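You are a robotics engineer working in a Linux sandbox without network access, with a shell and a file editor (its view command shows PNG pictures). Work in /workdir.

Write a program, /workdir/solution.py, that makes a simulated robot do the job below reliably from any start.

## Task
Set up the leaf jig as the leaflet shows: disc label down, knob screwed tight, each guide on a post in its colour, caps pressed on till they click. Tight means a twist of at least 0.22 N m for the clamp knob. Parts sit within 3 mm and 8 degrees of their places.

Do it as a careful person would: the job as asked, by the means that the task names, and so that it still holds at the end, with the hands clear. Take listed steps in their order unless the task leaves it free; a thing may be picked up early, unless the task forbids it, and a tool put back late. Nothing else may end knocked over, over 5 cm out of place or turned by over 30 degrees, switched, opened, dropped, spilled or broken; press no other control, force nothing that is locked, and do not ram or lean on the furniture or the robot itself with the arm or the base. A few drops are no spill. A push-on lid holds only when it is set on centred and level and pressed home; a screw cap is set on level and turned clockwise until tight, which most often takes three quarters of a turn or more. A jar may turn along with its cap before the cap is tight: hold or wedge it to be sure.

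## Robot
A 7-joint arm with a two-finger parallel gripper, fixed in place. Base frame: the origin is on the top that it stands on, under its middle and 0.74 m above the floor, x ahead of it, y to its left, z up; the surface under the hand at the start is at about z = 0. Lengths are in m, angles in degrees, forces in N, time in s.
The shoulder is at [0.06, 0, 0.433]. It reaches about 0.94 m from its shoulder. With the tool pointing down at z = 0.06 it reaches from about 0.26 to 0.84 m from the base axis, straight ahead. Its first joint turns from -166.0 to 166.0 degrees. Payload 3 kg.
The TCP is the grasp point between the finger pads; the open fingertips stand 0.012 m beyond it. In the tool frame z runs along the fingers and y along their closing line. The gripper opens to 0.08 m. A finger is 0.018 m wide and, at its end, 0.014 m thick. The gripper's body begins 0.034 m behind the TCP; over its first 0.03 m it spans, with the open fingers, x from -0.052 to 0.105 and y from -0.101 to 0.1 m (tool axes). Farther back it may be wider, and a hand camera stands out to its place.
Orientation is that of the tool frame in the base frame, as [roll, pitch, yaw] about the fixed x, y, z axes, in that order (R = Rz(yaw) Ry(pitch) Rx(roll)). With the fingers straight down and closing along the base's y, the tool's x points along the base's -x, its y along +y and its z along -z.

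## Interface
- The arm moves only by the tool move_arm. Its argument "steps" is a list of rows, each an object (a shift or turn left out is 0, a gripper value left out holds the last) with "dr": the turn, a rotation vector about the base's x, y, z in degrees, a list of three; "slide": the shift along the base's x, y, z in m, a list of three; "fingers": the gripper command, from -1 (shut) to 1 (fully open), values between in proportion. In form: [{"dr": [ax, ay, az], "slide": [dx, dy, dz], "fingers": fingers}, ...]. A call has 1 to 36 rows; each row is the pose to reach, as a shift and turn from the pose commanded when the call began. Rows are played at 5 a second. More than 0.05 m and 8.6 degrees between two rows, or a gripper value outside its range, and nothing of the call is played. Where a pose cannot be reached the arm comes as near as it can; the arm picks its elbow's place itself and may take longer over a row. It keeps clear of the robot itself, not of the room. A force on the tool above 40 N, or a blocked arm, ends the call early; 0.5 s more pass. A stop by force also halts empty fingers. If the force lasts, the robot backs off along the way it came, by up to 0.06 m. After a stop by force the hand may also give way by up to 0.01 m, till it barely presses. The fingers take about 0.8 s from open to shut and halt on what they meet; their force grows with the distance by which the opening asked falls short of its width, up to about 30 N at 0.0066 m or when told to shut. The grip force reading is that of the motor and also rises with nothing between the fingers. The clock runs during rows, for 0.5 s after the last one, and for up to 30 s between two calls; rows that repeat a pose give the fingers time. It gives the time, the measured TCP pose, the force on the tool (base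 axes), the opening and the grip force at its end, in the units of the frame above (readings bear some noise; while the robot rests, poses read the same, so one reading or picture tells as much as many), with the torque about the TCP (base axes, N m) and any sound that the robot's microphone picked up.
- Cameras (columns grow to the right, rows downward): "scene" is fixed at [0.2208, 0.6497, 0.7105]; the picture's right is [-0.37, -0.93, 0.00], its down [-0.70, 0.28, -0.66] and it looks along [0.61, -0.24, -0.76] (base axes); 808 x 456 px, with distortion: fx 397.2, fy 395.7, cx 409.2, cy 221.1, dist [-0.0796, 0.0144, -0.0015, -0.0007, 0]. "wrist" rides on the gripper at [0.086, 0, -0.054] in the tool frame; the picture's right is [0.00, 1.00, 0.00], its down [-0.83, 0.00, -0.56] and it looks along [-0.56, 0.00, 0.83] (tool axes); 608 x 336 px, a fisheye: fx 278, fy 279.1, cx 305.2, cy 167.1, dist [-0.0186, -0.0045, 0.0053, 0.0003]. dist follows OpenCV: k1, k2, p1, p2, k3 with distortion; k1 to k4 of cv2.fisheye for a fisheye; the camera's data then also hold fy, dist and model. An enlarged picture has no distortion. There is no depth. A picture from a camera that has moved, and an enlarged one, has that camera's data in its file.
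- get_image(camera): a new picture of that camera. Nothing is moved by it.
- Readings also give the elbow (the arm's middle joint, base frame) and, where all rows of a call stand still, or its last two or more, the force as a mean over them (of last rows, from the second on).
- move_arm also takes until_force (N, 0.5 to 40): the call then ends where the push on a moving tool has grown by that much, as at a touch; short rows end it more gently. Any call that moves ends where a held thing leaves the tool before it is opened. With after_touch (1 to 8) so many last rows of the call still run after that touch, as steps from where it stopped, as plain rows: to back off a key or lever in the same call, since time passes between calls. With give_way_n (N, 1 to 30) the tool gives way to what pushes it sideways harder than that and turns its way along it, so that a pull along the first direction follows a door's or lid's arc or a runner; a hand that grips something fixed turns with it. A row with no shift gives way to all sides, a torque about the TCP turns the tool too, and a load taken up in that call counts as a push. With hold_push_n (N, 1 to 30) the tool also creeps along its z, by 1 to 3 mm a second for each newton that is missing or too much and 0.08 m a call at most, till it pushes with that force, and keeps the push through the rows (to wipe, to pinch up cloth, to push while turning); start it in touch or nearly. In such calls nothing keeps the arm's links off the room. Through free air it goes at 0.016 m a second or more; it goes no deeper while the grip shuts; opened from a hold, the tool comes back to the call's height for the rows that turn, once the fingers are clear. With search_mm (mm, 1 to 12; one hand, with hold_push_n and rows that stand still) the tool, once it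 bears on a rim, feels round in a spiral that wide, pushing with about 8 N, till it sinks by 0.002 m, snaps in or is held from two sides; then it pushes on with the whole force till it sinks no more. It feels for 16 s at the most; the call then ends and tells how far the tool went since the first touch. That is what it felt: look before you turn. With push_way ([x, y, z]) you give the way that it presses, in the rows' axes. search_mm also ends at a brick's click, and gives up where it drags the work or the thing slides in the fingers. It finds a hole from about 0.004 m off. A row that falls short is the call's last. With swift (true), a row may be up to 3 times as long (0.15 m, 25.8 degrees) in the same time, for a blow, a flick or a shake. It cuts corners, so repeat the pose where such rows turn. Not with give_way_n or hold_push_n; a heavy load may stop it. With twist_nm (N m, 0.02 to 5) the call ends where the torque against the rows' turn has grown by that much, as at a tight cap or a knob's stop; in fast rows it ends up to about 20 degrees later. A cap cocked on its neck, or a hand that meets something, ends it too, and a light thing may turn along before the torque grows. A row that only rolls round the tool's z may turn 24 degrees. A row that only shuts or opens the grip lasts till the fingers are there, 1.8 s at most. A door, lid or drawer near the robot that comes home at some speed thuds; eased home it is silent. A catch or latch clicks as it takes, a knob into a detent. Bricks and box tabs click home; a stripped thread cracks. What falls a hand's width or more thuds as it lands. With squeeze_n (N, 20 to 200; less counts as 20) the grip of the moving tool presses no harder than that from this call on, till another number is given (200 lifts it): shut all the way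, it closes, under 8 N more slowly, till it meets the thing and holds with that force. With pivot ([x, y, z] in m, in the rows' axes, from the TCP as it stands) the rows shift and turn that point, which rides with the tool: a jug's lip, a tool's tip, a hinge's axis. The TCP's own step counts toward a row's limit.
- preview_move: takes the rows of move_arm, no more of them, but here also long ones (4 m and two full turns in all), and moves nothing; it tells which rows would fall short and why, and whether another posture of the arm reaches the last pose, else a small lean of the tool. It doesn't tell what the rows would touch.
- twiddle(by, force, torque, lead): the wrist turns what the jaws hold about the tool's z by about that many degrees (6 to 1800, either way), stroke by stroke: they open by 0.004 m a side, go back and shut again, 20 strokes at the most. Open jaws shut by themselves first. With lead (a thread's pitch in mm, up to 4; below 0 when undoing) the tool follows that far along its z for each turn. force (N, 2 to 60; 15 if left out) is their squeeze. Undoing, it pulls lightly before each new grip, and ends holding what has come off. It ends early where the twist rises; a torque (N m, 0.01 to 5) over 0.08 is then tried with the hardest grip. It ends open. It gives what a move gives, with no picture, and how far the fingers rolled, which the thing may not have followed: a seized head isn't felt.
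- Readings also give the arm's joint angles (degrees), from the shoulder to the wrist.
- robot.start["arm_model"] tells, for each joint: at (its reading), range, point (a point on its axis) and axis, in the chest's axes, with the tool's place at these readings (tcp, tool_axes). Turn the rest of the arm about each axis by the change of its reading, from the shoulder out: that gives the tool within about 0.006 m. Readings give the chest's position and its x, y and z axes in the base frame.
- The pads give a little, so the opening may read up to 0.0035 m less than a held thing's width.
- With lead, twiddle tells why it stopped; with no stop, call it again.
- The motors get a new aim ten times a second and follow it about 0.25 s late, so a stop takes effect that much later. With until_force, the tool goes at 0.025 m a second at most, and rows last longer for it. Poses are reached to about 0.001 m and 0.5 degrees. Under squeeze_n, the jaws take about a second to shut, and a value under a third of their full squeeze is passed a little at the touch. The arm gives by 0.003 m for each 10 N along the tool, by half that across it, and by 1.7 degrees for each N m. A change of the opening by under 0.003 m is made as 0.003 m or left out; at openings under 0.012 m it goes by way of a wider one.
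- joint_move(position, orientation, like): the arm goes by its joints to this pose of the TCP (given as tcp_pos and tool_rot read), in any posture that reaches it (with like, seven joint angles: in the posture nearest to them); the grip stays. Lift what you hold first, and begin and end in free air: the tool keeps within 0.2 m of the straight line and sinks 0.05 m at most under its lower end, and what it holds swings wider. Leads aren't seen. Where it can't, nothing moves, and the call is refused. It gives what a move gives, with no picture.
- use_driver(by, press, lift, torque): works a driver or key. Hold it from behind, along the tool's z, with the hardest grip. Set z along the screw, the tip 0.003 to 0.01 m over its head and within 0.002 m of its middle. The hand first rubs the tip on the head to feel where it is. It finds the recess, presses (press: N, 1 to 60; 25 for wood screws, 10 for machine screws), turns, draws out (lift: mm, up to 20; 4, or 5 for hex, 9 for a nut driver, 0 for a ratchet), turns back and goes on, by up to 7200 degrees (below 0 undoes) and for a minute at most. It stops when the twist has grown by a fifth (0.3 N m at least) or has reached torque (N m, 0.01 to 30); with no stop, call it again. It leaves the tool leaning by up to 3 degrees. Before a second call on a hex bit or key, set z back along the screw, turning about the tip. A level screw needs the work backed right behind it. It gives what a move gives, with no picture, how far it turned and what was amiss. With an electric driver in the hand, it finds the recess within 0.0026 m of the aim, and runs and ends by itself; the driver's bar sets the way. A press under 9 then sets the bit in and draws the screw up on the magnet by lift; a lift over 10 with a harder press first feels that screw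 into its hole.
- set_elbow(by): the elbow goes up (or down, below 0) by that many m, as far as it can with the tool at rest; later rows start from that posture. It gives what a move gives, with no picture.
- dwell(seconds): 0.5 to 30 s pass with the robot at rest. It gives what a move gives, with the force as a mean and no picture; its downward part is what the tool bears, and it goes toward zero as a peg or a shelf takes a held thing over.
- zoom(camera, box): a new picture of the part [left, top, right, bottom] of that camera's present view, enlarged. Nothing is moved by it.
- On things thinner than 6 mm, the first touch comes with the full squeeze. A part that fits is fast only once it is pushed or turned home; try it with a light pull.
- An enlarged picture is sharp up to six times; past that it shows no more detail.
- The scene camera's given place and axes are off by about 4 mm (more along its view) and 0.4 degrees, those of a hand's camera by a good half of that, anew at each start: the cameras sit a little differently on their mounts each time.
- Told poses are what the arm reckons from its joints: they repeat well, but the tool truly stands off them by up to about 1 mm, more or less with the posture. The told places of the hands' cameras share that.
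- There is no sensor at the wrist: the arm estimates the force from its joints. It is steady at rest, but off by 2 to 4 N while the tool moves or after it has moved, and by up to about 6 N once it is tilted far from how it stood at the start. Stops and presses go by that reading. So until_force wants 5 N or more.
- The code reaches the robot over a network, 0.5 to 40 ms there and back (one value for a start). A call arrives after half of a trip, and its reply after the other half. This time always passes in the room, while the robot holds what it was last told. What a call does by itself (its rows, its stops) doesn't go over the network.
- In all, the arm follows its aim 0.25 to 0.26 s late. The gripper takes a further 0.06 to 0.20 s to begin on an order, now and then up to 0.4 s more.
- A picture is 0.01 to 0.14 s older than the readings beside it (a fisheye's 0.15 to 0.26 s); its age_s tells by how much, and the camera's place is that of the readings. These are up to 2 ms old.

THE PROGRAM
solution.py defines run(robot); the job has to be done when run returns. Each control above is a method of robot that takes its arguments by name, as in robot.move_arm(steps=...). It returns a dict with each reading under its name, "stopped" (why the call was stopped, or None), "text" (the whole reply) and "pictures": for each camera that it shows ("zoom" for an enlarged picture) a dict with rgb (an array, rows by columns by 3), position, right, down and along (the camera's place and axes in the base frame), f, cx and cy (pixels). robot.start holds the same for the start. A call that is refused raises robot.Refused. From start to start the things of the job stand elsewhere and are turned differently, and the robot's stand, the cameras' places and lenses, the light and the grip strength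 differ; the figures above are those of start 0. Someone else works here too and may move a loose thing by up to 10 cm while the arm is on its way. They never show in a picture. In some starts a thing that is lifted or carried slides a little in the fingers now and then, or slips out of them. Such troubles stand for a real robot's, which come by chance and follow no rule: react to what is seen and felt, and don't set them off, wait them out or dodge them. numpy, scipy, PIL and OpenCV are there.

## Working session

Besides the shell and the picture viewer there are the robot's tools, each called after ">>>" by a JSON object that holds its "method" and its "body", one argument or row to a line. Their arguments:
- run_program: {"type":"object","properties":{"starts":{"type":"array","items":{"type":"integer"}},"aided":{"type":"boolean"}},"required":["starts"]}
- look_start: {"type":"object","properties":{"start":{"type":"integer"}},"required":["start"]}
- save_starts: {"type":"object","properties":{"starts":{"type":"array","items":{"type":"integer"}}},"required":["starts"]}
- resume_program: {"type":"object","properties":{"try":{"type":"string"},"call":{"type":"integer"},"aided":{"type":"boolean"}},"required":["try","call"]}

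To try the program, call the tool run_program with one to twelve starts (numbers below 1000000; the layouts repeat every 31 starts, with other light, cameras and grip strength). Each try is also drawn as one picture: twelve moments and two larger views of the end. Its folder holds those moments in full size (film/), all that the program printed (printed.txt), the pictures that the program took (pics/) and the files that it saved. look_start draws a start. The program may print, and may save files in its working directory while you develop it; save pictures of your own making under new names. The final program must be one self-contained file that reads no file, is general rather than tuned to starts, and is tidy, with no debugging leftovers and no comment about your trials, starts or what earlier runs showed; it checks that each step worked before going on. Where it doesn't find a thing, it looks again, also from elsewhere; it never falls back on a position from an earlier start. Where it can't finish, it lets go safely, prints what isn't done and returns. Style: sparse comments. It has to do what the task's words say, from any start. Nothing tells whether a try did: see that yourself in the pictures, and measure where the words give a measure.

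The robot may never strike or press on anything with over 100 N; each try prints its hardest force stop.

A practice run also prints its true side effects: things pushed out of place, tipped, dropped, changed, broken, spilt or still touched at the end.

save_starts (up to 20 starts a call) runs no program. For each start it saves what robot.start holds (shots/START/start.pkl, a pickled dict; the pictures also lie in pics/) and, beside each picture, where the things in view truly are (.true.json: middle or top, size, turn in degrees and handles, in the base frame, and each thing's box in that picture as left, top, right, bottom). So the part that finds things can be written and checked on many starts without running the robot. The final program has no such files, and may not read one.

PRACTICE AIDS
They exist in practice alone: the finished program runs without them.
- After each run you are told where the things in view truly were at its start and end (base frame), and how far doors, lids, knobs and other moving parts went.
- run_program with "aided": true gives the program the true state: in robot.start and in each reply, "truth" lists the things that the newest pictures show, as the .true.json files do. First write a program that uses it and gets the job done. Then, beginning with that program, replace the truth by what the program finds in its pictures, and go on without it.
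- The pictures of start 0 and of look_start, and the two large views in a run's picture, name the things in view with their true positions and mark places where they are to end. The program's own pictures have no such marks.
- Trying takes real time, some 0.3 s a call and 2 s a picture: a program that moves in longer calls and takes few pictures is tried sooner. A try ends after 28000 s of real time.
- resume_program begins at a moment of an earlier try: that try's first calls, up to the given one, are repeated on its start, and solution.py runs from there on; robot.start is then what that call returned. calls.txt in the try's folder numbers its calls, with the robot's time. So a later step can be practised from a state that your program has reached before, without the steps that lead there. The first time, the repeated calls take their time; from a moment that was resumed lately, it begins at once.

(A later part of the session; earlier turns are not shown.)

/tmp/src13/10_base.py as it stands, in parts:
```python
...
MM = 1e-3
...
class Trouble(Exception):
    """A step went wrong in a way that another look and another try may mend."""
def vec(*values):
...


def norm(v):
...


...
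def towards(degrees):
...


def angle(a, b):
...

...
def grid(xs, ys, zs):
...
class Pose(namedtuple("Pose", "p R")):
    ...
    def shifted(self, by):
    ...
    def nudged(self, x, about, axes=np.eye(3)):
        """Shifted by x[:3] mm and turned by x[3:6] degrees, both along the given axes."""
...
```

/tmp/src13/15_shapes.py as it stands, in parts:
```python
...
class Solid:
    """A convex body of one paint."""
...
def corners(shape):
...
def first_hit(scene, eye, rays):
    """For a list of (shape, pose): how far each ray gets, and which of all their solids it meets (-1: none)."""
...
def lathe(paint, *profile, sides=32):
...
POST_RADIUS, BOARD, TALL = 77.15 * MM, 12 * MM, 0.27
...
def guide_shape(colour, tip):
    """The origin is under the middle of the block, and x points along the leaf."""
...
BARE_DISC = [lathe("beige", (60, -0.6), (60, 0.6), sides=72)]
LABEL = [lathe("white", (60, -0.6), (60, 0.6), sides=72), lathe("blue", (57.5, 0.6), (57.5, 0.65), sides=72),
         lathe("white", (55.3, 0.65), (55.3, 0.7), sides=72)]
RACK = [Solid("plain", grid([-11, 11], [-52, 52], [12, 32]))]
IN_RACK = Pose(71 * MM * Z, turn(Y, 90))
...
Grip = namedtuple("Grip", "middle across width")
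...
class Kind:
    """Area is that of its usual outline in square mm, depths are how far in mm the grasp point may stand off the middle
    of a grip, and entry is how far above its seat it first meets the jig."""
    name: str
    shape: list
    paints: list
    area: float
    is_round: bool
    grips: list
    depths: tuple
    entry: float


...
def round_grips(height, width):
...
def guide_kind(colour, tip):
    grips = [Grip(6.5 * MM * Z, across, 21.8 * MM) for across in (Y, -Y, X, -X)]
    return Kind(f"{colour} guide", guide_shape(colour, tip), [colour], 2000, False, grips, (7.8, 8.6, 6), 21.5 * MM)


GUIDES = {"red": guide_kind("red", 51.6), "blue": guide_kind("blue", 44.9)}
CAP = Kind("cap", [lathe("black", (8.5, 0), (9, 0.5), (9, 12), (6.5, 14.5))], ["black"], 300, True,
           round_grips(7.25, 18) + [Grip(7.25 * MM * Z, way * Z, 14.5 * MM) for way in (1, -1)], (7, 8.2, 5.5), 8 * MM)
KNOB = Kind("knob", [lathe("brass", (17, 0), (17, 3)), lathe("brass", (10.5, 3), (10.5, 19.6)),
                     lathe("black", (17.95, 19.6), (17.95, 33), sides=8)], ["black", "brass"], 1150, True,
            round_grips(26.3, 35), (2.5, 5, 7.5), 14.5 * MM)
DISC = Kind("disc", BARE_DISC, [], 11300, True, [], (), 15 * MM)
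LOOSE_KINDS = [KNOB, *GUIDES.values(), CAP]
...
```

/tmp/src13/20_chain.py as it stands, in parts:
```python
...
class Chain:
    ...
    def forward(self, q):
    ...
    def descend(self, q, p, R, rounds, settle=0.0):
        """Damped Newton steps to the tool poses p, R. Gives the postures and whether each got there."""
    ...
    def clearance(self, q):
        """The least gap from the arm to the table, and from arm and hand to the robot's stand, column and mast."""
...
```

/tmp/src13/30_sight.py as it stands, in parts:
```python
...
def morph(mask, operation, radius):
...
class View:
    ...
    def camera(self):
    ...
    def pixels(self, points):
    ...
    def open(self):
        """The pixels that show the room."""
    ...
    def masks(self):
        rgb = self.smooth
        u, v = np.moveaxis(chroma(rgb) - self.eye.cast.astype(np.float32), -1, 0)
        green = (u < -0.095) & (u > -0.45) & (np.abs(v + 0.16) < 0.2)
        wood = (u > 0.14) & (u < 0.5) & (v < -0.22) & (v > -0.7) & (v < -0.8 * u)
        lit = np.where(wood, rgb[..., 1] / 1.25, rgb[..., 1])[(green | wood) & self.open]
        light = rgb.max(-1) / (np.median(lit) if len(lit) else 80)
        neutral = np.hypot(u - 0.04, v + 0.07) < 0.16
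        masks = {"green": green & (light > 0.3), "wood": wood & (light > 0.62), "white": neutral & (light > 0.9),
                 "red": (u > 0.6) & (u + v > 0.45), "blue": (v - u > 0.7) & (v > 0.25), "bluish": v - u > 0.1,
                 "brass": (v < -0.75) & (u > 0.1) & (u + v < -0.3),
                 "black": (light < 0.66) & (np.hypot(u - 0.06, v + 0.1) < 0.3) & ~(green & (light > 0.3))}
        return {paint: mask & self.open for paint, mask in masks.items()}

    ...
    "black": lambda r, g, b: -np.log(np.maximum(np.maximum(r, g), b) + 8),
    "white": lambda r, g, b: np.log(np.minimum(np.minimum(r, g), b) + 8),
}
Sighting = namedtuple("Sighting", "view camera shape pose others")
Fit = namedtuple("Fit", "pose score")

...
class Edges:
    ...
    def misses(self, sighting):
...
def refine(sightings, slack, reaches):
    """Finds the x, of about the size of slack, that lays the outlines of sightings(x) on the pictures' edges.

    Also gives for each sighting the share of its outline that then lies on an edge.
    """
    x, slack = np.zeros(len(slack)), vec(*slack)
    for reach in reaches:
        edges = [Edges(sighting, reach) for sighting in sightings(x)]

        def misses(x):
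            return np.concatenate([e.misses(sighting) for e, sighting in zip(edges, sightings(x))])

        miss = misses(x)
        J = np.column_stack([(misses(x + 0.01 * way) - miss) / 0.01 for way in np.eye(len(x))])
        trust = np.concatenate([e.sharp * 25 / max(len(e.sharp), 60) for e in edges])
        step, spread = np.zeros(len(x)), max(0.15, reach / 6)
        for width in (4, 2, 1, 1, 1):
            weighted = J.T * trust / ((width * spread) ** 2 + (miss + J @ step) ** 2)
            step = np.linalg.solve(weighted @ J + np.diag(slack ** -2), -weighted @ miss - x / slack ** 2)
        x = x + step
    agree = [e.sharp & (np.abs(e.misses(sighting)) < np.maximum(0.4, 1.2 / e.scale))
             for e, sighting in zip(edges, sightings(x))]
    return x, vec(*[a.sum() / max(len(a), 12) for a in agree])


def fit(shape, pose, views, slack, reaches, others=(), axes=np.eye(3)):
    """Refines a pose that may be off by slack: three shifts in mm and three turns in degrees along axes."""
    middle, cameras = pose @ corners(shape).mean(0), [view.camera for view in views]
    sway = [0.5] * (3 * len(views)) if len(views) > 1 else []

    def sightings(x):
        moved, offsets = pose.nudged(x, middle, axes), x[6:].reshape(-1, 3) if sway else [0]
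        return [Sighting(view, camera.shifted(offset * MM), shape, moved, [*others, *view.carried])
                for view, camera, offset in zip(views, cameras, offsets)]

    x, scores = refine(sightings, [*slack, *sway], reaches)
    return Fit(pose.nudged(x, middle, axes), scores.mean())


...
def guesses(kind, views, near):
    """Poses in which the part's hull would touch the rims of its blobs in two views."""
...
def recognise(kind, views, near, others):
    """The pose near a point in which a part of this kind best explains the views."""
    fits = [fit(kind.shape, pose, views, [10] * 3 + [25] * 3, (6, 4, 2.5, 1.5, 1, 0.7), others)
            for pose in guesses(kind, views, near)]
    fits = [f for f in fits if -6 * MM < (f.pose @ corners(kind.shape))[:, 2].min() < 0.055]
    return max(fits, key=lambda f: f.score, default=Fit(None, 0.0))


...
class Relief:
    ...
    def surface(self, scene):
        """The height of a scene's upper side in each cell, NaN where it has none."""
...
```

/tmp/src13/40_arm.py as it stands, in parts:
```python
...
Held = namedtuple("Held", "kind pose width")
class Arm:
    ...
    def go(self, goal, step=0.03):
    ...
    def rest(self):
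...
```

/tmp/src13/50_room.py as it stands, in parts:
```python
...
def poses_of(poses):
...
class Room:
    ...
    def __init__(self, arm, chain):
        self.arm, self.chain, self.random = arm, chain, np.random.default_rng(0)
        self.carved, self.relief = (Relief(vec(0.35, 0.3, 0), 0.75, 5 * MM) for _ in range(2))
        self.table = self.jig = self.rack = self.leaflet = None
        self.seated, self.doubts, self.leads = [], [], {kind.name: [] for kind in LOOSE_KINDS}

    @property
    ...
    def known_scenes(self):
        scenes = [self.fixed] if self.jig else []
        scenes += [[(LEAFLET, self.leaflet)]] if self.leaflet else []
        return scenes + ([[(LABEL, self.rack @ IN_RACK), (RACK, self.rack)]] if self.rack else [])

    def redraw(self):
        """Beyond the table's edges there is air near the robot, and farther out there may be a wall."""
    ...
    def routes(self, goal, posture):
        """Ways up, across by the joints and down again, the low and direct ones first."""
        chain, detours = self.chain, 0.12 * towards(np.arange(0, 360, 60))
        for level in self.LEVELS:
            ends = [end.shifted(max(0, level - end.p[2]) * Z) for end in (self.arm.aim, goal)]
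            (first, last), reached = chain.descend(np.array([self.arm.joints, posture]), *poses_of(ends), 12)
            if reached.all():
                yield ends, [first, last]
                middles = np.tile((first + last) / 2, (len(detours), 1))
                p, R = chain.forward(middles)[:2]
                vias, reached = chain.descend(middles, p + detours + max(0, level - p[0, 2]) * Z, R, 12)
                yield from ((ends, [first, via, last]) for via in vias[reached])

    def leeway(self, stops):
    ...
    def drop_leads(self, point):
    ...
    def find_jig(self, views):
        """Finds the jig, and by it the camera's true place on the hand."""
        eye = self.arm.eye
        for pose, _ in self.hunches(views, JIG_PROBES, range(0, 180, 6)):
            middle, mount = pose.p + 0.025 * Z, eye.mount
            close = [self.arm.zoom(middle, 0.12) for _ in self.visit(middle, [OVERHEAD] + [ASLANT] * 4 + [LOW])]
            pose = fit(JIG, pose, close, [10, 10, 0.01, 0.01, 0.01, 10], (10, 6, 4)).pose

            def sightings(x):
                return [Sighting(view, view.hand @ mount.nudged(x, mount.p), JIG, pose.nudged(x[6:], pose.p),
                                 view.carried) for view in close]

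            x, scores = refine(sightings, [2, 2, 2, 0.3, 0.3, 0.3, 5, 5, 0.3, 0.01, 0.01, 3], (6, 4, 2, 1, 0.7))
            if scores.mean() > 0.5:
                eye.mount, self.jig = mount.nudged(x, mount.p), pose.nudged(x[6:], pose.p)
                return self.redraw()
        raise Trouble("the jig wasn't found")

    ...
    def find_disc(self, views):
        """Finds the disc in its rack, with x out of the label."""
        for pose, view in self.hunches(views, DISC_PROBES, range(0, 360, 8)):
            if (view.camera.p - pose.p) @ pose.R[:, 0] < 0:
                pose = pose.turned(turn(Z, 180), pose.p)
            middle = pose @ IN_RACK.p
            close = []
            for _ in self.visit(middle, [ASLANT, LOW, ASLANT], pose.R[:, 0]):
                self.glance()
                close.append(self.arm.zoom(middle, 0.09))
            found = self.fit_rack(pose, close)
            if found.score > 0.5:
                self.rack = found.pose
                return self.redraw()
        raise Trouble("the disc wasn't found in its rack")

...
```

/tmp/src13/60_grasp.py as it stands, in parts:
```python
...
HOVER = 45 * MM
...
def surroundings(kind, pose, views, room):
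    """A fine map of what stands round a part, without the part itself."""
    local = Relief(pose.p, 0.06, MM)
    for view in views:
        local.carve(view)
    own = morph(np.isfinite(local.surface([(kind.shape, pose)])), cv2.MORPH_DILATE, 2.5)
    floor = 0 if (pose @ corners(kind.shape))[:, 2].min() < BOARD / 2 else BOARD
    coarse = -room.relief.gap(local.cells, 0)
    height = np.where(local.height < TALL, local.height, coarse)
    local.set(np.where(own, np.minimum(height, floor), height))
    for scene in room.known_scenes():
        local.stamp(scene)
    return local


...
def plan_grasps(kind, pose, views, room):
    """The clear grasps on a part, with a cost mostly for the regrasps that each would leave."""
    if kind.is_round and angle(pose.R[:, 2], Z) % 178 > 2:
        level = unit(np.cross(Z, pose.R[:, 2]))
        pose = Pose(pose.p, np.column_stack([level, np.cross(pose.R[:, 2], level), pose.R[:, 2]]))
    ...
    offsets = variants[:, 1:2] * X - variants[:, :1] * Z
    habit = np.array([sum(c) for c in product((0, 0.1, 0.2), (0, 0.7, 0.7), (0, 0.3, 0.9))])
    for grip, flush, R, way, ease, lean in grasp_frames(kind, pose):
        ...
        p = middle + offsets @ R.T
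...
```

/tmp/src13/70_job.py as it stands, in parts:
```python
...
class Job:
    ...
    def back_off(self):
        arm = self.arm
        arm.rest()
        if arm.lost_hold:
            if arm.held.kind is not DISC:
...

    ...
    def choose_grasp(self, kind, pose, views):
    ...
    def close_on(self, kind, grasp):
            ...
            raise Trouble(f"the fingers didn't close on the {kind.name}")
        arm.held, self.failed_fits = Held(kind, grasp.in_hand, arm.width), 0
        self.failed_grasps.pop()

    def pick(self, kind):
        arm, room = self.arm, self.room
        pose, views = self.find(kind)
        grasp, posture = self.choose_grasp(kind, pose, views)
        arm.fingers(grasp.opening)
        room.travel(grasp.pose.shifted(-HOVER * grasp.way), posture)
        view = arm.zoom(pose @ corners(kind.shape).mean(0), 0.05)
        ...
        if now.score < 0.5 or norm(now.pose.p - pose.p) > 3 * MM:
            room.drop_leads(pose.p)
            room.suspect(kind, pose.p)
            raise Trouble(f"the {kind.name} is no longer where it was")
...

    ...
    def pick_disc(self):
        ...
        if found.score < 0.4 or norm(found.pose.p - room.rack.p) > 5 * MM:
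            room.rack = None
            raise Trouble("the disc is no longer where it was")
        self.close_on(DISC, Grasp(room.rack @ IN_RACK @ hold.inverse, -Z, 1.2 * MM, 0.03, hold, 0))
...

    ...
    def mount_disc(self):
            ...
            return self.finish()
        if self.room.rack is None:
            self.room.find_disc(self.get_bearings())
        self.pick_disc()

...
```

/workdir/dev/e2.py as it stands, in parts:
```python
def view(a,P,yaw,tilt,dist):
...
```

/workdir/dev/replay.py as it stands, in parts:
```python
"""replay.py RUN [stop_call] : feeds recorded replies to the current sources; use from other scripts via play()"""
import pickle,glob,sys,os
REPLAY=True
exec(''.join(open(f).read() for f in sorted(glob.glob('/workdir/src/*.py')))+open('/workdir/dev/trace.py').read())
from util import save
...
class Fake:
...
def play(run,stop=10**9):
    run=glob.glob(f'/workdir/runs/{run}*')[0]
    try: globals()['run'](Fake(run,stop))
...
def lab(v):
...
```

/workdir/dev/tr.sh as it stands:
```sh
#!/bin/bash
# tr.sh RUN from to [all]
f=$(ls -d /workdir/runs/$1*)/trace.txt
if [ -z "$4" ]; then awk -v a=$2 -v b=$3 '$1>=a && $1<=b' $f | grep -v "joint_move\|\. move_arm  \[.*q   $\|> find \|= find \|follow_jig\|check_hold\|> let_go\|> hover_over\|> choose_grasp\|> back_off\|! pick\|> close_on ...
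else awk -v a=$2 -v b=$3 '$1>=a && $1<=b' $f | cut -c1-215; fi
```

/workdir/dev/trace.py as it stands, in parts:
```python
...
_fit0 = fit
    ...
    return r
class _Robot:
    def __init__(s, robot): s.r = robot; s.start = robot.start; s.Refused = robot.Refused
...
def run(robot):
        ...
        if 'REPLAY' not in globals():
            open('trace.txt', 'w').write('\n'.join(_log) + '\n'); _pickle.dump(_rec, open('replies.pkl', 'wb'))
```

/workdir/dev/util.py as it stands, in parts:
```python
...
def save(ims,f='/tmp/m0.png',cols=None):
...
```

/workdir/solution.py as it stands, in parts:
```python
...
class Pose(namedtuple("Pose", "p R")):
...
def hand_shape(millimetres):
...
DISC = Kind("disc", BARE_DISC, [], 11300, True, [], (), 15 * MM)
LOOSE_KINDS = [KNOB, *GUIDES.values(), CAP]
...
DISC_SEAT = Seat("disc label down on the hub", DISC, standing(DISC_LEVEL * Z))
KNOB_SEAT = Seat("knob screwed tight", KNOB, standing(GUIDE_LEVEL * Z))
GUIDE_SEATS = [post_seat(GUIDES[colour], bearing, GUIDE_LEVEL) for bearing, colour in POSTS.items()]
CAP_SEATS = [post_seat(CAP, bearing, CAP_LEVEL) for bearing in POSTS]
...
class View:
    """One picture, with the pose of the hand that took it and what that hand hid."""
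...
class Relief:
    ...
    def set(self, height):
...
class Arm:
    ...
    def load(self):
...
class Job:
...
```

```bash
cd /workdir && python3 - <<'EOF'
import re
def sub(f, a, b, n=1):
    s=open(f).read(); assert s.count(a)==n, (f,a,s.count(a)); open(f,'w').write(s.replace(a,b))
S='src/15_shapes.py'; V='src/30_sight.py'; R='src/50_room.py'; G='src/60_grasp.py'; J='src/70_job.py'
sub(S,'''CAP = Kind("cap", [lathe("black", (8.5, 0), (9, 0.5), (9, 12), (6.5, 14.5))], ["black"], 300, True,
           round_grips(7.25, 18) + [Grip(7.25 * MM * Z, way * Z, 14.5 * MM) for way in (1, -1)], (7, 8.2, 5.5), 8 * MM)''',
'''CAP = Kind("cap", [lathe("black", (8.5, 0), (9, 0.5), (9, 12), (6.5, 14.5)), lathe("hole", (3.1, -0.05), (3.1, 0))],
           ["black"], 300, True, round_grips(7.25, 18) + [Grip(7.25 * MM * Z, way * Z, 14.5 * MM) for way in (1, -1)],
           {7: 0, 8.2: 0.1, 5.5: 0.2, 10.3: 1.5}, 8 * MM)''')
sub(S,'''    return Kind(f"{colour} guide", guide_shape(colour, tip), [colour], 2000, False, grips, (7.8, 8.6, 6), 21.5 * MM)''',
'''    depths = {7.8: 0, 8.6: 0.1, 6: 0.2, 10.3: 0.6, 12: 1.5}
    return Kind(f"{colour} guide", guide_shape(colour, tip), [colour], 2000, False, grips, depths, 21.5 * MM)''')
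sub(S,'round_grips(26.3, 35), (2.5, 5, 7.5), 14.5 * MM)','round_grips(26.3, 35), {2.5: 0, 5: 0.1, 7.5: 0.2}, 14.5 * MM)')
sub(S,'DISC = Kind("disc", BARE_DISC, [], 11300, True, [], (), 15 * MM)','DISC = Kind("disc", BARE_DISC, [], 11300, True, [], {}, 15 * MM)')
sub(S,'''    """Area is that of its usual outline in square mm, depths are how far in mm the grasp point may stand off the middle
    of a grip, and entry is how far above its seat it first meets the jig."""''',
'''    """Area is that of its usual outline in square mm, depths give a cost for how far in mm the grasp point stands off
    the middle of a grip, and entry is how far above its seat it first meets the jig."""''')
sub(S,'    depths: tuple\n','    depths: dict\n')
sub(S,'RACK = [Solid("plain", grid([-11, 11], [-52, 52], [12, 32]))]','RACK = [Solid("plain", grid([-11, 11], [-52, 52], [12, 32]))]')
sub(G,'''    habit = np.array([sum(c) for c in product((0, 0.1, 0.2), (0, 0.7, 0.7), (0, 0.3, 0.9))])''',
'''    habit = np.array([sum(c) for c in product(kind.depths.values(), (0, 0.7, 0.7), (0, 0.3, 0.9))])''')
sub(G,'''    own = morph(np.isfinite(local.surface([(kind.shape, pose)])), cv2.MORPH_DILATE, 2.5)
    floor = 0 if (pose @ corners(kind.shape))[:, 2].min() < BOARD / 2 else BOARD
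''','''    floor = 0 if (pose @ corners(kind.shape))[:, 2].min() < BOARD / 2 else BOARD
    eyes = [pose.p + 20 * Z, min((view.camera.p for view in views), key=lambda eye: angle(eye - pose.p, Z))]
    hidden = [first_hit([(kind.shape, pose)], eye, (local.cells + floor * Z - eye).reshape(-1, 3))[1] for eye in eyes]
    own = morph((np.max(hidden, axis=0) >= 0).reshape(local.height.shape), cv2.MORPH_DILATE, 2.5)
''')
sub(V,'"green": green & (light > 0.3)','"green": green')
sub(V,'~(green & (light > 0.3))}','~green}')
sub(V,'''        neutral = np.hypot''','''        green &= light > 0.12
        neutral = np.hypot''')
sub(V,'''    "white": lambda r, g, b: np.log''','''    "hole": lambda r, g, b: -np.log(r + g + b + 8),
    "white": lambda r, g, b: np.log''')
sub(V,'Fit = namedtuple("Fit", "pose score")','Fit = namedtuple("Fit", "pose score support", defaults=[0])')
sub(V,'''    Also gives for each sighting the share of its outline that then lies on an edge.
''','''    Also gives the share of the outlines that then lies on edges, and by how many points that outweighs the rest.
''')
sub(V,'''    agree = [e.sharp & (np.abs(e.misses(sighting)) < np.maximum(0.4, 1.2 / e.scale))
             for e, sighting in zip(edges, sightings(x))]
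    return x, vec(*[a.sum() / max(len(a), 12) for a in agree])''',
'''    errors = [np.where(e.sharp, np.abs(e.misses(sighting)) / np.maximum(0.4, 1.2 / e.scale), np.inf)
              for e, sighting in zip(edges, sightings(x))]
    share = np.mean([(error < 1).sum() / max(len(error), 12) for error in errors])
    return x, share, (2 * np.exp(-np.concatenate(errors) ** 2) - 1).sum()''')
sub(V,'''    x, scores = refine(sightings, [*slack, *sway], reaches)
    return Fit(pose.nudged(x, middle, axes), scores.mean())''','''    x, *merits = refine(sightings, [*slack, *sway], reaches)
    return Fit(pose.nudged(x, middle, axes), *merits)''')
sub(V,'return max(fits, key=lambda f: f.score, default=Fit(None, 0.0))','return max(fits, key=lambda f: f.support, default=Fit(None, 0.0))')
sub(R,'''            x, scores = refine(sightings, [2, 2, 2, 0.3, 0.3, 0.3, 5, 5, 0.3, 0.01, 0.01, 3], (6, 4, 2, 1, 0.7))
            if scores.mean() > 0.5:''','''            x, score, _ = refine(sightings, [2, 2, 2, 0.3, 0.3, 0.3, 5, 5, 0.3, 0.01, 0.01, 3], (6, 4, 2, 1, 0.7))
            if score > 0.5:''')
sub(R,'''        chain, detours = self.chain, 0.12 * towards(np.arange(0, 360, 60))
        for level in self.LEVELS:
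            ends = [end.shifted(max(0, level - end.p[2]) * Z) for end in (self.arm.aim, goal)]
            (first, last), reached = chain.descend(np.array([self.arm.joints, posture]), *poses_of(ends), 12)
            if reached.all():
                yield ends, [first, last]
                middles = np.tile((first + last) / 2, (len(detours), 1))
                p, R = chain.forward(middles)[:2]
                vias, reached = chain.descend(middles, p + detours + max(0, level - p[0, 2]) * Z, R, 12)
                yield from ((ends, [first, via, last]) for via in vias[reached])
''','''        chain, detours = self.chain, 0.12 * np.vstack([Z, towards(np.arange(0, 360, 60))])
        ends, stops, rising = [self.arm.aim, goal], np.array([self.arm.joints, posture]), np.ones(2, bool)
        least = np.minimum(0.02, chain.clearance(stops) - 2 * MM)
        for level in self.LEVELS:
            lifted = [end.shifted(max(0, level - end.p[2]) * Z) for end in ends]
            raised, reached = chain.descend(stops, *poses_of(lifted), 12)
            rising &= reached & (chain.clearance(raised) > least)
            ends = [up if rises else end for end, up, rises in zip(ends, lifted, rising)]
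            stops = np.where(rising[:, None], raised, stops)
            yield ends, stops
            middles = np.tile(stops.mean(0), (len(detours), 1))
            p, R = chain.forward(middles)[:2]
            vias, reached = chain.descend(middles, p + detours + max(0, level - p[0, 2]) * Z, R, 12)
            yield from ((ends, [stops[0], via, stops[1]]) for via in vias[reached])
''')
sub(R,'''        self.table = self.jig = self.rack = self.leaflet = None
''','''        self.table = self.jig = self.rack = self.leaflet = None
        self.disc_in_rack = False
''')
sub(R,'''        return scenes + ([[(LABEL, self.rack @ IN_RACK), (RACK, self.rack)]] if self.rack else [])''',
'''        scenes += [[(RACK, self.rack)]] if self.rack else []
        return scenes + [[(LABEL, self.rack @ IN_RACK)]] if self.disc_in_rack else scenes''')
sub(R,'''                self.rack = found.pose
''','''                self.rack, self.disc_in_rack = found.pose, True
''')
sub(J,'''            room.rack = None
            raise Trouble("the disc is no longer where it was")''','''            room.rack, room.disc_in_rack = None, False
            raise Trouble("the disc is no longer where it was")''')
sub(J,'''        room.rack = None
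        room.redraw()''','''        room.disc_in_rack = False
        room.redraw()''')
sub(J,'        if self.room.rack is None:\n','        if not self.room.disc_in_rack:\n')
sub(J,'''        arm = self.arm
        self.failed_grasps.append(grasp.pose)
        if not arm.reaches''','''        arm = self.arm
        if not arm.reaches''')
sub(J,'''        arm.held, self.failed_fits = Held(kind, grasp.in_hand, arm.width), 0
        self.failed_grasps.pop()
''','''        arm.held, self.failed_fits = Held(kind, grasp.in_hand, arm.width), 0
''')
sub(J,'''        grasp, posture = self.choose_grasp(kind, pose, views)
''','''        grasp, posture = self.choose_grasp(kind, pose, views)
        self.failed_grasps.append(grasp.pose)
''')
sub(J,'''        room.drop_leads(pose.p)
        arm.go(arm.aim.shifted(-HOVER''','''        self.failed_grasps.pop()
        room.drop_leads(pose.p)
        arm.go(arm.aim.shifted(-HOVER''')
EOF
sed -i 's/if isinstance(x, Fit): return f.Fit({_f(x.pose)} s={x.score:.2f})./if isinstance(x, Fit): return f"Fit({_f(x.pose)} s={x.score:.2f} sup={x.support:.0f})"/' dev/trace.py
grep -n "recognise\|> examine" runs/013_start7/trace.txt | cut -c1-200 | head -40; grep -n "recognise\|> examine" runs/013_start0/trace.txt | cut -c1-200 | head -40;  grep -n "recognise" runs/013_start18/trace.txt | cut -c1-200 | head -40
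```

```text
91: 108   > examine knob [450.1 199.3  17. ]
101: 128   = recognise Fit(<[451.4 200.5  32.5] tilt 179.8@38 x@50.7> s=0.91) 1.1s
136: 153   > examine knob [ 80. 500.  17.]
143: 170   = recognise Fit(<[ 83.1 528.9  16. ] tilt 91.1@-92 x@-2.5> s=0.72) 1.2s
175: 192   > examine knob [ -5. 425.  17.]
183: 210   = recognise Fit(<[ -1.4 453.    0.5] tilt 1.9@17 x@-50.0> s=0.73) 1.1s
244: 248   > examine red guide [251.3 322.9  17. ]
253: 267   = recognise Fit(<[277.4 316.7  12.2] tilt 0.2@11 x@165.0> s=0.95) 0.9s
307: 297   > examine red guide [182.5 756.7  17. ]
314: 314   = recognise Fit(<[177.7 737.1   9.9] tilt 18.2@-179 x@80.0> s=1.00) 0.9s
367: 343   > examine blue guide [239.6 210.8  17. ]
375: 361   = recognise Fit(<[216.6 210.6  13. ] tilt 0.3@152 x@-1.8> s=0.97) 1.0s
392: 368   > examine blue guide [238.9 209.1  17. ]
398: 384   = recognise Fit(<[216.3 210.3  12.8] tilt 0.1@107 x@-1.7> s=0.99) 1.0s
413: 389   > examine blue guide [239.1 208.9  17. ]
420: 406   = recognise Fit(<[216.4 210.5  13.1] tilt 0.2@-178 x@-1.8> s=0.98) 1.0s
435: 411   > examine blue guide [238.9 208.8  17. ]
441: 427   = recognise Fit(<[216.5 210.4  13. ] tilt 0.2@-164 x@-1.8> s=0.98) 1.1s
456: 432   > examine blue guide [239.2 209.   17. ]
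463: 449   = recognise Fit(<[216.2 210.3  12.6] tilt 0.2@-173 x@-1.8> s=0.97) 1.0s
478: 454   > examine blue guide [238.5 209.   17. ]
484: 470   = recognise Fit(<[216.6 210.4  13. ] tilt 0.2@-174 x@-1.8> s=1.00) 1.1s
499: 475   > examine blue guide [238.7 208.9  17. ]
505: 491   = recognise Fit(<[216.3 210.2  12.7] tilt 0.2@-153 x@-1.8> s=0.96) 1.0s
92: 109   > examine knob [438.9 -69.5  17. ]
99: 126   = recognise Fit(<[438.7 -69.5  13.1] tilt 0.0@74 x@-12.3> s=0.79) 1.1s
161: 165   > examine red guide [423.9  35.3  17. ]
170: 184   = recognise Fit(<[408.5  16.1  12.1] tilt 0.2@-125 x@48.5> s=0.99) 0.9s
223: 213   > examine red guide [736.1 402.9  17. ]
229: 229   = recognise Fit(<[759.2 387.2   4.8] tilt 16.5@10 x@134.6> s=0.96) 0.9s
240: 230   > examine red guide [737.4 407.   17. ]
246: 246   = recognise Fit(<[759.5 387.3   4.9] tilt 16.3@11 x@134.6> s=0.95) 1.0s
257: 247   > examine red guide [737.9 400.5  17. ]
262: 262   = recognise Fit(<[759.2 387.4   4.5] tilt 16.3@10 x@134.6> s=0.94) 1.0s
298: 299   > examine red guide [736.4 400.6  17. ]
304: 315   = recognise Fit(<[759.3 387.3   4.4] tilt 16.4@10 x@134.6> s=0.93) 0.9s
315: 316   > examine red guide [736.9 405.8  17. ]
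321: 332   = recognise Fit(<[759.5 387.3   4.7] tilt 16.4@10 x@134.7> s=0.94) 1.0s
332: 333   > examine red guide [737.5 406.5  17. ]
338: 349   = recognise Fit(<[759.4 387.1   4.8] tilt 16.4@11 x@134.6> s=0.96) 0.9s
106: 133   = recognise Fit(<[321.4 170.5  12.9] tilt 0.0@-161 x@67.6> s=0.85) 1.2s
176: 190   = recognise Fit(<[187.1 265.3  11.8] tilt 0.6@-75 x@74.3> s=0.89) 0.9s
214: 228   = recognise Fit(<[ 80.4 499.4  -0.6] tilt 0.7@-94 x@90.1> s=0.95) 0.9s
273: 273   = recognise Fit(<[267.5 580.9  12.3] tilt 0.4@-38 x@169.3> s=0.99) 0.9s
333: 319   = recognise Fit(<[212.4 705.8  12.1] tilt 0.3@-51 x@156.6> s=0.98) 0.9s
394: 366   = recognise Fit(<[215.4 156.9  12.3] tilt 0.4@151 x@0.3> s=0.99) 1.0s
456: 414   = recognise Fit(<[299.8 715.6  11.9] tilt 0.3@-51 x@116.5> s=1.00) 1.1s
513: 460   = recognise Fit(<[298.7 655.8  12.1] tilt 0.1@34 x@-12.3> s=1.00) 1.1s
540: 487   = recognise Fit(None s=0.00) 0.2s
550: 505   = recognise Fit(<[298.7 656.1  24.5] tilt 179.7@52 x@-63.9> s=1.00) 1.0s
577: 532   = recognise Fit(<[298.9 656.7  24.7] tilt 179.8@11 x@91.7> s=1.00) 0.9s
599: 555   = recognise Fit(<[298.8 656.8  24.6] tilt 179.7@42 x@92.6> s=1.00) 1.0s
622: 579   = recognise Fit(<[298.7 656.7  24.5] tilt 179.8@9 x@105.9> s=0.99) 1.0s
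645: 603   = recognise Fit(<[298.9 656.7  24.8] tilt 179.8@9 x@93.1> s=1.00) 1.0s
668: 627   = recognise Fit(<[298.9 656.7  12. ] tilt 0.3@-172 x@-143.4> s=1.00) 1.0s
727: 675   = recognise Fit(None s=0.00) 0.3s
737: 693   = recognise Fit(None s=0.00) 0.2s
745: 709   = recognise Fit(None s=0.00) 0.3s
755: 727   = recognise Fit(None s=0.00) 0.3s
760: 730   = recognise Fit(None s=0.00) 0.0s
768: 746   = recognise Fit(<[319.  475.1  45.5] tilt 1.1@-65 x@86.4> s=0.99) 0.7s
```

```bash
cd /workdir && python3 - <<'EOF'
s=open('dev/trace.py').read()
s=s.replace('''class _Robot:''','''_cases = []
_vi = View.__init__
def _vinit(self, *a):
    _vi(self, *a); self._n = _S['n']; arm = _S.get('job') and _S['job'].arm
    self._w = arm.width if arm else 0.08; self._held = (arm.held.kind.name, tuple(arm.held.pose)) if arm and arm.held else None
View.__init__ = _vinit
_ji = Job.__init__
def _jinit(self, robot): _ji(self, robot); _S['job'] = self
Job.__init__ = _jinit
def _case(what, kind, views, where):
    job = _S['job']; r = job.room; T = lambda p: p and tuple(p)
    _cases.append(dict(what=what, n=_S['n'], kind=kind.name, where=tuple(where) if isinstance(where, Pose) else where, truth=_S['truth'],
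        views=[(v._n, tuple(v.hand), v._w, v._held) for v in views], mount=tuple(job.arm.eye.mount), cast=job.arm.eye.cast, joints=job.arm.joints,
        jig=T(r.jig), rack=T(r.rack), leaflet=T(r.leaflet), seated=[x.name for x in r.seated], table=np.packbits(r.table), aim=tuple(job.arm.aim),
        carved=(r.carved.height * 500).round().astype(np.uint8)))
_rec0, _plan0 = recognise, plan_grasps
def recognise(kind, views, near, *a): _case('recognise', kind, views, near); return _rec0(kind, views, near, *a)
def plan_grasps(kind, pose, views, *a): _case('plan', kind, views, pose); return _plan0(kind, pose, views, *a)
class _Robot:''')
s=s.replace("_pickle.dump(_rec, open('replies.pkl', 'wb'))","_pickle.dump(_rec, open('replies.pkl', 'wb'))\n            import gzip; _pickle.dump(_cases, gzip.open('cases.pkl', 'wb'))")
open('dev/trace.py','w').write(s)
s=open('dev/replay.py').read()
s=s.replace("""exec(''.join(open(f).read() for f in sorted(glob.glob('/workdir/src/*.py')))+open('/workdir/dev/trace.py').read())""",
"""_own=globals().get('OWN')
_src=open(glob.glob(f'/workdir/runs/{_own}')[0]+'/solution.py').read().split('# ======== DEV TRACE')[0] if _own else ''.join(open(f).read() for f in sorted(glob.glob('/workdir/src/*.py')))
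exec(_src+open('/workdir/dev/trace.py').read())""")
s=s.replace("run=glob.glob(f'/workdir/runs/{run}*')[0]","run=f'/workdir/runs/{run}'")
s+='''
import gzip
KINDS={k.name:k for k in [*LOOSE_KINDS,DISC]}; SEATS={x.name:x for x in [DISC_SEAT,KNOB_SEAT,*GUIDE_SEATS,*CAP_SEATS]}
@lru_cache(2)
def _load(run):
    f=Fake(f'/workdir/runs/{run}',0); pics={}; k=0
    for n,r in enumerate(f.rec):
        if n and not isinstance(r[2],str):
            for c,p in r[2].get('pictures',{}).items(): pics[n]=(p,f.files[k][1]); k+=1
    return f,pics
def cases(run,what=None): return [c for c in pickle.load(gzip.open(f'/workdir/runs/{run}/cases.pkl')) if what in (None,c['what'])]
def pic(run,n):
    p,f=_load(run)[1][n]; return dict(p,rgb=cv2.imread(f)[:,:,::-1].copy())
def thaw(run,c):
    """-> job, kind, views, where"""
    if isinstance(c,int): c=[x for x in cases(run) if x['n']>=c][0]
    job=Job(_load(run)[0]); r=job.room; P=lambda p: p and Pose(*p); eye=job.arm.eye
    eye.mount,eye.cast=P(c['mount']),c['cast']; job.arm.joints=c['joints']; job.arm.aim=job.arm.pose=P(c['aim'])
    r.jig,r.rack,r.leaflet=P(c['jig']),P(c['rack']),P(c['leaflet']); r.seated=[SEATS[x] for x in c['seated']]
    r.carved.set(c['carved']/500); r.table=np.unpackbits(c['table'])[:r.carved.height.size].reshape(r.carved.height.shape)>0; r.redraw()
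    views=[]
    for n,hand,w,held in c['views']:
        hand=P(hand); views.append(View(pic(run,n),eye,hand,[(hand_shape(round(w/MM)),hand)]+([(KINDS[held[0]].shape,hand@P(held[1]))] if held else [])))
    _S['truth']=c['truth']
    return job,KINDS[c['kind']],views,(P(c['where']) if isinstance(c['where'],tuple) else c['where'])
'''
open('dev/replay.py','w').write(s)
EOF
cat > dev/mkcases.py <<'EOF'
import sys
OWN=sys.argv[1]
src=open('replay.py').read()
exec(src.replace("open('/workdir/dev/trace.py').read()","open('/workdir/dev/trace.py').read().replace('x.support','0')"))
try: play(OWN)
except BaseException as e: print(repr(e))
pickle.dump(_cases,gzip.open(f'/workdir/runs/{OWN}/cases.pkl','wb')); print(len(_cases))
EOF
cd dev; (python3 mkcases.py 013_start18 | tail -3 &  python3 mkcases.py 013_start7 | tail -3; python3 mkcases.py 013_start0 | tail -3; wait)
```

```text
calls 495 wall 55 cpu 54
SystemError('dev abort')
24
calls 746 wall 79 cpu 78
SystemError('dev abort')
36
calls 349 wall 41 cpu 42
SystemError('dev abort')
16
```

```bash
cd /workdir/dev && cat > t4.py <<'EOF'
import sys
exec(open('replay.py').read())
for run in sys.argv[1:]:
    print(run)
    for c in cases(run,'recognise'):
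        job,kind,views,lead=thaw(run,c)
        _S['job']=job
        fits=[_fit0(kind.shape, pose, views, [10] * 3 + [25] * 3, (6, 4, 2.5, 1.5, 1, 0.7), job.room.fixed) for pose in guesses(kind, views, lead)]
        fits.sort(key=lambda f:-f.support)
        print(c['n'],kind.name,' | '.join(f'z{f.pose.p[2]/MM:.1f} t{angle(f.pose.R[:,2],Z):.0f} {f.score:.2f} {f.support:.0f}' for f in fits))
EOF
python3 t4.py 013_start18 013_start0 013_start7
```

```text
013_start18
133 knob z12.9 t0 0.85 297 | z12.9 t0 0.85 290 | z46.1 t162 0.13 -610 | z44.7 t119 0.19 -636 | z27.0 t79 0.15 -698 | z27.1 t79 0.13 -709
190 red guide z11.8 t1 0.89 345 | z24.0 t167 0.56 14 | z14.2 t174 0.14 -351 | z4.7 t29 0.15 -353 | z9.6 t26 0.15 -355 | z6.0 t15 0.10 -392
228 red guide z-0.6 t1 0.95 366 | z1.4 t180 0.69 154 | z1.5 t180 0.65 137 | z10.0 t170 0.49 -52 | z7.3 t163 0.16 -336 | z-5.3 t19 0.12 -380
273 blue guide z12.3 t0 0.99 446 | z12.3 t0 0.99 446 | z12.3 t0 0.99 446 | z24.5 t165 0.62 60 | z24.4 t165 0.62 55 | z24.3 t166 0.59 38
319 red guide z12.1 t0 0.98 408 | z12.1 t0 0.97 405 | z23.8 t168 0.60 8 | z18.2 t161 0.18 -313 | z16.8 t166 0.13 -354 | z7.8 t26 0.13 -377
366 blue guide z12.3 t0 0.99 423 | z12.3 t0 0.99 423 | z12.3 t0 0.99 423 | z24.7 t165 0.58 19 | z24.7 t165 0.57 14 | z30.2 t152 0.25 -251
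414 cap z11.9 t0 1.00 483 | z24.4 t180 0.78 349 | z16.5 t78 0.52 -52 | z16.8 t79 0.51 -79 | z17.1 t78 0.43 -148 | z20.2 t104 0.45 -167
460 cap z12.1 t0 1.00 481 | z12.1 t0 1.00 478 | z24.6 t180 0.78 347 | z24.6 t180 0.78 345 | z18.8 t93 0.47 -150 | z19.6 t102 0.38 -218
487 cap 
505 cap z12.0 t0 0.99 474 | z24.5 t178 0.80 388 | z16.9 t79 0.53 -52 | z16.4 t77 0.52 -54 | z16.8 t78 0.53 -56 | z19.9 t105 0.47 -155
532 cap z12.3 t0 1.00 479 | z24.7 t180 0.78 343 | z17.5 t79 0.51 -57 | z17.0 t77 0.53 -58 | z17.5 t79 0.50 -68 | z20.6 t104 0.45 -152
555 cap z12.1 t0 1.00 484 | z24.6 t180 0.78 350 | z17.4 t79 0.53 -53 | z16.8 t77 0.51 -68 | z20.0 t102 0.46 -98 | z20.5 t105 0.47 -134
579 cap z12.0 t0 0.99 464 | z24.5 t179 0.78 329 | z24.5 t179 0.78 328 | z17.4 t80 0.50 -69 | z16.9 t78 0.50 -70 | z20.5 t105 0.46 -142
603 cap z12.3 t0 1.00 483 | z24.8 t180 0.78 349 | z17.2 t77 0.52 -60 | z17.7 t80 0.52 -63 | z17.7 t79 0.51 -66 | z20.8 t104 0.45 -160
627 cap z12.0 t0 1.00 483 | z24.5 t180 0.78 348 | z16.7 t77 0.52 -57 | z17.2 t80 0.52 -62 | z19.8 t102 0.46 -97 | z20.2 t105 0.44 -150
675 cap 
693 cap 
709 cap 
727 cap 
730 cap 
746 cap z63.5 t180 0.94 227 | z50.9 t0 0.87 99 | z45.1 t1 0.99 91 | z57.5 t141 0.63 4
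013_start0
126 knob z13.1 t0 0.79 230 | z52.2 t129 0.21 -564 | z45.9 t158 0.17 -567 | z49.2 t121 0.18 -624 | z31.6 t76 0.16 -683 | z29.2 t83 0.16 -705
184 red guide z12.1 t0 0.99 447 | z24.9 t165 0.58 43 | z6.1 t12 0.13 -371 | z16.5 t162 0.12 -373 | z12.4 t8 0.11 -374 | z4.0 t26 0.11 -375
229 red guide z4.8 t16 0.96 419 | z4.8 t16 0.96 419 | z15.6 t165 0.50 -59 | z6.1 t13 0.15 -355 | z19.9 t158 0.13 -371 | z2.8 t24 0.10 -400
246 red guide z4.9 t16 0.95 415 | z4.9 t16 0.95 414 | z4.9 t16 0.95 414 | z15.9 t167 0.51 -43 | z8.4 t15 0.20 -304 | z4.9 t28 0.14 -358
262 red guide z4.5 t16 0.94 398 | z16.4 t165 0.49 -79 | z16.4 t165 0.49 -80 | z11.0 t173 0.16 -321 | z23.5 t158 0.17 -334 | z-3.6 t17 0.14 -364
315 red guide z4.4 t16 0.93 398 | z4.4 t16 0.93 397 | z15.2 t167 0.53 -38 | z6.5 t9 0.15 -340 | z19.5 t159 0.17 -351 | z2.7 t25 0.10 -400
332 red guide z4.7 t16 0.94 397 | z4.7 t16 0.94 397 | z15.9 t167 0.48 -80 | z15.9 t167 0.47 -82 | z19.3 t158 0.16 -353 | z7.4 t17 0.12 -366
349 red guide z4.8 t16 0.96 428 | z4.8 t16 0.96 427 | z4.8 t16 0.96 426 | z16.4 t167 0.47 -97 | z5.8 t5 0.12 -362 | z2.5 t24 0.13 -379
013_start7
128 knob z32.5 t180 0.91 415 | z-18.8 t8 0.29 -366 | z28.4 t155 0.25 -466 | z-12.2 t14 0.15 -572 | z8.3 t68 0.16 -661 | z16.2 t91 0.13 -715
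170 knob z16.0 t91 0.72 273 | z39.5 t152 0.25 -464 | z7.7 t35 0.15 -597 | z13.8 t95 0.17 -632 | z11.5 t91 0.19 -672 | z13.2 t74 0.14 -683
210 knob z0.5 t2 0.73 195 | z37.1 t176 0.16 -492 | z16.9 t86 0.15 -666 | z14.7 t75 0.16 -679 | z16.1 t80 0.13 -695
267 red guide z12.2 t0 0.95 414 | z12.2 t0 0.95 414 | z24.4 t166 0.59 16 | z24.4 t167 0.57 12 | z5.7 t24 0.17 -341 | z11.1 t32 0.15 -352
314 red guide z9.9 t18 1.00 440 | z9.9 t18 1.00 440 | z22.2 t159 0.51 -50 | z9.4 t163 0.18 -308 | z0.2 t31 0.16 -350 | z14.9 t15 0.14 -350
361 blue guide z13.0 t0 0.97 413 | z13.0 t0 0.96 412 | z25.5 t166 0.61 47 | z25.4 t165 0.61 46 | z25.4 t165 0.61 46 | z25.4 t165 0.61 46
384 blue guide z12.8 t0 0.99 434 | z12.8 t0 0.98 434 | z24.8 t165 0.64 71 | z24.7 t165 0.64 70 | z24.8 t165 0.64 69 | z7.7 t13 0.08 -400
406 blue guide z13.1 t0 0.98 430 | z13.1 t0 0.98 430 | z24.5 t165 0.64 46 | z24.7 t165 0.64 40 | z24.9 t165 0.59 40 | z9.2 t10 0.10 -391
427 blue guide z13.0 t0 0.98 414 | z13.0 t0 0.98 412 | z24.9 t164 0.62 38 | z24.9 t164 0.62 37 | z24.9 t164 0.63 35 | z11.3 t11 0.09 -377
449 blue guide z12.6 t0 0.97 422 | z12.6 t0 0.97 422 | z24.4 t165 0.61 20 | z24.5 t165 0.58 18 | z24.4 t165 0.63 15 | z9.0 t10 0.09 -381
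470 blue guide z13.0 t0 1.00 438 | z13.0 t0 1.00 438 | z13.0 t0 1.00 438 | z24.6 t164 0.63 66 | z24.7 t164 0.63 64 | z7.6 t12 0.11 -383
491 blue guide z12.7 t0 0.96 415 | z12.8 t0 0.96 415 | z12.8 t0 0.96 415 | z24.7 t164 0.61 26 | z24.7 t164 0.61 23 | z8.3 t10 0.10 -385
```

```bash
cd /workdir && dev/tr.sh 013_start18 650 750; python3 - <<'EOF'
import json
for t in json.load(open('/workdir/shots/18/pics/000_scene.true.json'))['things']: print(t['name'],t['centre'],t.get('tilt'))
EOF
```

```text
 650 > finish
 650  > height_over cap on blue post 1
 659      fit Fit(<[264.5 420.7  -0.1] tilt 0.0@-105 x@135.2> s=0.92) moved [ 0.3 -0.1  0. ] [ 0. -0.  0.]
 659     fit Fit(<[209.8 365.7  50.2] tilt 0.7@-19 x@40.4> s=0.96) moved [-0.3 -0.2 -0.9] [ 0.2  0.6 -4.8]
 659     fit Fit(<[209.8 365.7  50.3] tilt 0.7@-17 x@41.3> s=0.96) moved [-0.3 -0.2 -5.8] [ 0.2  0.6 -3.9]
 659  = height_over -0.0009 0.3s
 659 > pick cap
 659   = best_lead [285.1 474.8  17. ] 0.0s
 659   > examine cap [285.1 474.8  17. ]
 675   = examine [V,V,V] 1.2s
 675   = recognise Fit(None s=0.00) 0.3s
 675   = best_lead [290.5 315.3  17. ] 0.0s
 675   > examine cap [290.5 315.3  17. ]
 693   = examine [V,V,V] 1.2s
 693   = recognise Fit(None s=0.00) 0.2s
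 693   = best_lead [219.3 439.3  17. ] 0.0s
 693   > examine cap [219.3 439.3  17. ]
 709   = examine [V,V,V] 1.2s
 709   = recognise Fit(None s=0.00) 0.3s
 709   = best_lead [236.2 470.6  17. ] 0.0s
 709   > examine cap [236.2 470.6  17. ]
 727   = examine [V,V,V] 1.2s
 727   = recognise Fit(None s=0.00) 0.3s
 727   = best_lead [217.2 319.6  17. ] 0.0s
 727   > examine cap [217.2 319.6  17. ]
 730   = examine [] 0.4s
 730   = recognise Fit(None s=0.00) 0.0s
 730   = best_lead [293.1 472.7  17. ] 0.0s
 730   > examine cap [293.1 472.7  17. ]
 746   = examine [V,V,V] 1.2s
 746   = recognise Fit(<[319.  475.1  45.5] tilt 1.1@-65 x@86.4> s=0.99) 0.7s
 746     truth black post cap [ 0.1  1.  -5.3] 0
 746   = plan_grasps [] 0.9s
 746  ! choose_grasp Trouble('there is no clear grasp on the cap')
 746 Traceback (most recent call last):
leaf jig base [0.265, 0.42, 0.029] 0
recordable disc [0.337, 0.635, 0.071] 90
red arc guide [0.194, 0.713, 0.019] 0
blue arc guide [0.251, 0.583, 0.019] 0
red arc guide [0.193, 0.284, 0.019] 0
blue arc guide [0.232, 0.157, 0.019] 0
black post cap [0.3, 0.715, 0.019] 0
black post cap [0.299, 0.655, 0.019] 0
black post cap [0.289, 0.091, 0.007] 0
black post cap [0.358, 0.087, 0.007] 0
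clamp knob [0.321, 0.17, 0.029] 0
leaf jig leaflet [0.487, 0.37, 0.133] 0
jig knob board [0.275, 0.205, 0.006] 0
jig disc board [0.275, 0.635, 0.016] 0
```

```bash
cd /workdir/dev && cat > t5.py <<'EOF'
OWN='013_start18'
exec(open('replay.py').read().replace("open('/workdir/dev/trace.py').read()","open('/workdir/dev/trace.py').read().replace('x.support','0')"))
src=[]
_b=View.blobs
def blobs(self,kind,fixed):
    r=list(_b(self,kind,fixed))
    if kind is CAP: src.extend((self,p,l) for p,l in r)
    return r
View.blobs=blobs
job,fr=play(OWN,660)
for p,l in job.room.leads['cap']: print(p/MM,round(float(l),2))
ims=[]
for target in ([285,475],[290,315],[219,439],[289,91],[358,87]):
    near=sorted([s for s in src if norm(s[1][:2]/MM-target)<15],key=lambda s:-s[2])
    print(target,[(s[0]._n,round(float(s[2]),2)) for s in near])
    for v,p,l in near[:2]:
        u=v.pixels(p).astype(int); 
        for im in (np.clip(v.rgb*1.5,0,255).astype(np.uint8),lab(v)):
            im=cv2.copyMakeBorder(im,50,50,50,50,0)[u[1]:u[1]+100,u[0]:u[0]+100]; ims.append(cv2.resize(im,None,fx=2.5,fy=2.5))
save(ims,cols=4)
EOF
python3 t5.py
```

```text
Trying again: the fingers met something on the way to the cap
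Trying again: the fingers met something on the way to the cap
Trying again: the cap is no longer where it was
Trying again: the cap is no longer where it was
Trying again: the cap is no longer where it was
Trying again: the cap is no longer where it was
calls 661 wall 54 cpu 60
end
[217.4 417.1  17. ] 0.19
[219.3 439.3  17. ] 0.35
[  87.2 -193.1   17. ] 0.1
[236.5 469.8  17. ] 0.18
[336.8 337.6  17. ] 0.02
[236.2 470.6  17. ] 0.57
[566.7 666.7  17. ] 0.04
[350.2 339.8  17. ] 0.36
[285, 475] [(524, 0.84), (566, 0.8), (542, 0.79), (590, 0.62), (479, 0.56), (571, 0.28), (412, 0.23), (503, 0.19), (530, 0.11), (619, 0.1), (595, 0.09), (547, 0.07)]
[290, 315] [(207, 0.23)]
[219, 439] [(207, 0.54), (220, 0.35)]
[289, 91] [(36, 0.79), (8, 0.71), (122, 0.7), (11, 0.7), (352, 0.67), (5, 0.66), (116, 0.6), (14, 0.47), (358, 0.46), (33, 0.41), (364, 0.3), (175, 0.3), (30, 0.24), (131, 0.19), (188, 0.1), (27, 0.09), (24, 0.06), (181, 0.06)]
[358, 87] [(8, 0.84), (116, 0.66), (352, 0.65), (36, 0.64), (122, 0.63), (33, 0.61), (11, 0.56), (5, 0.55), (358, 0.52), (175, 0.33), (364, 0.22), (30, 0.2), (131, 0.19), (188, 0.08), (27, 0.07), (181, 0.04)]
```

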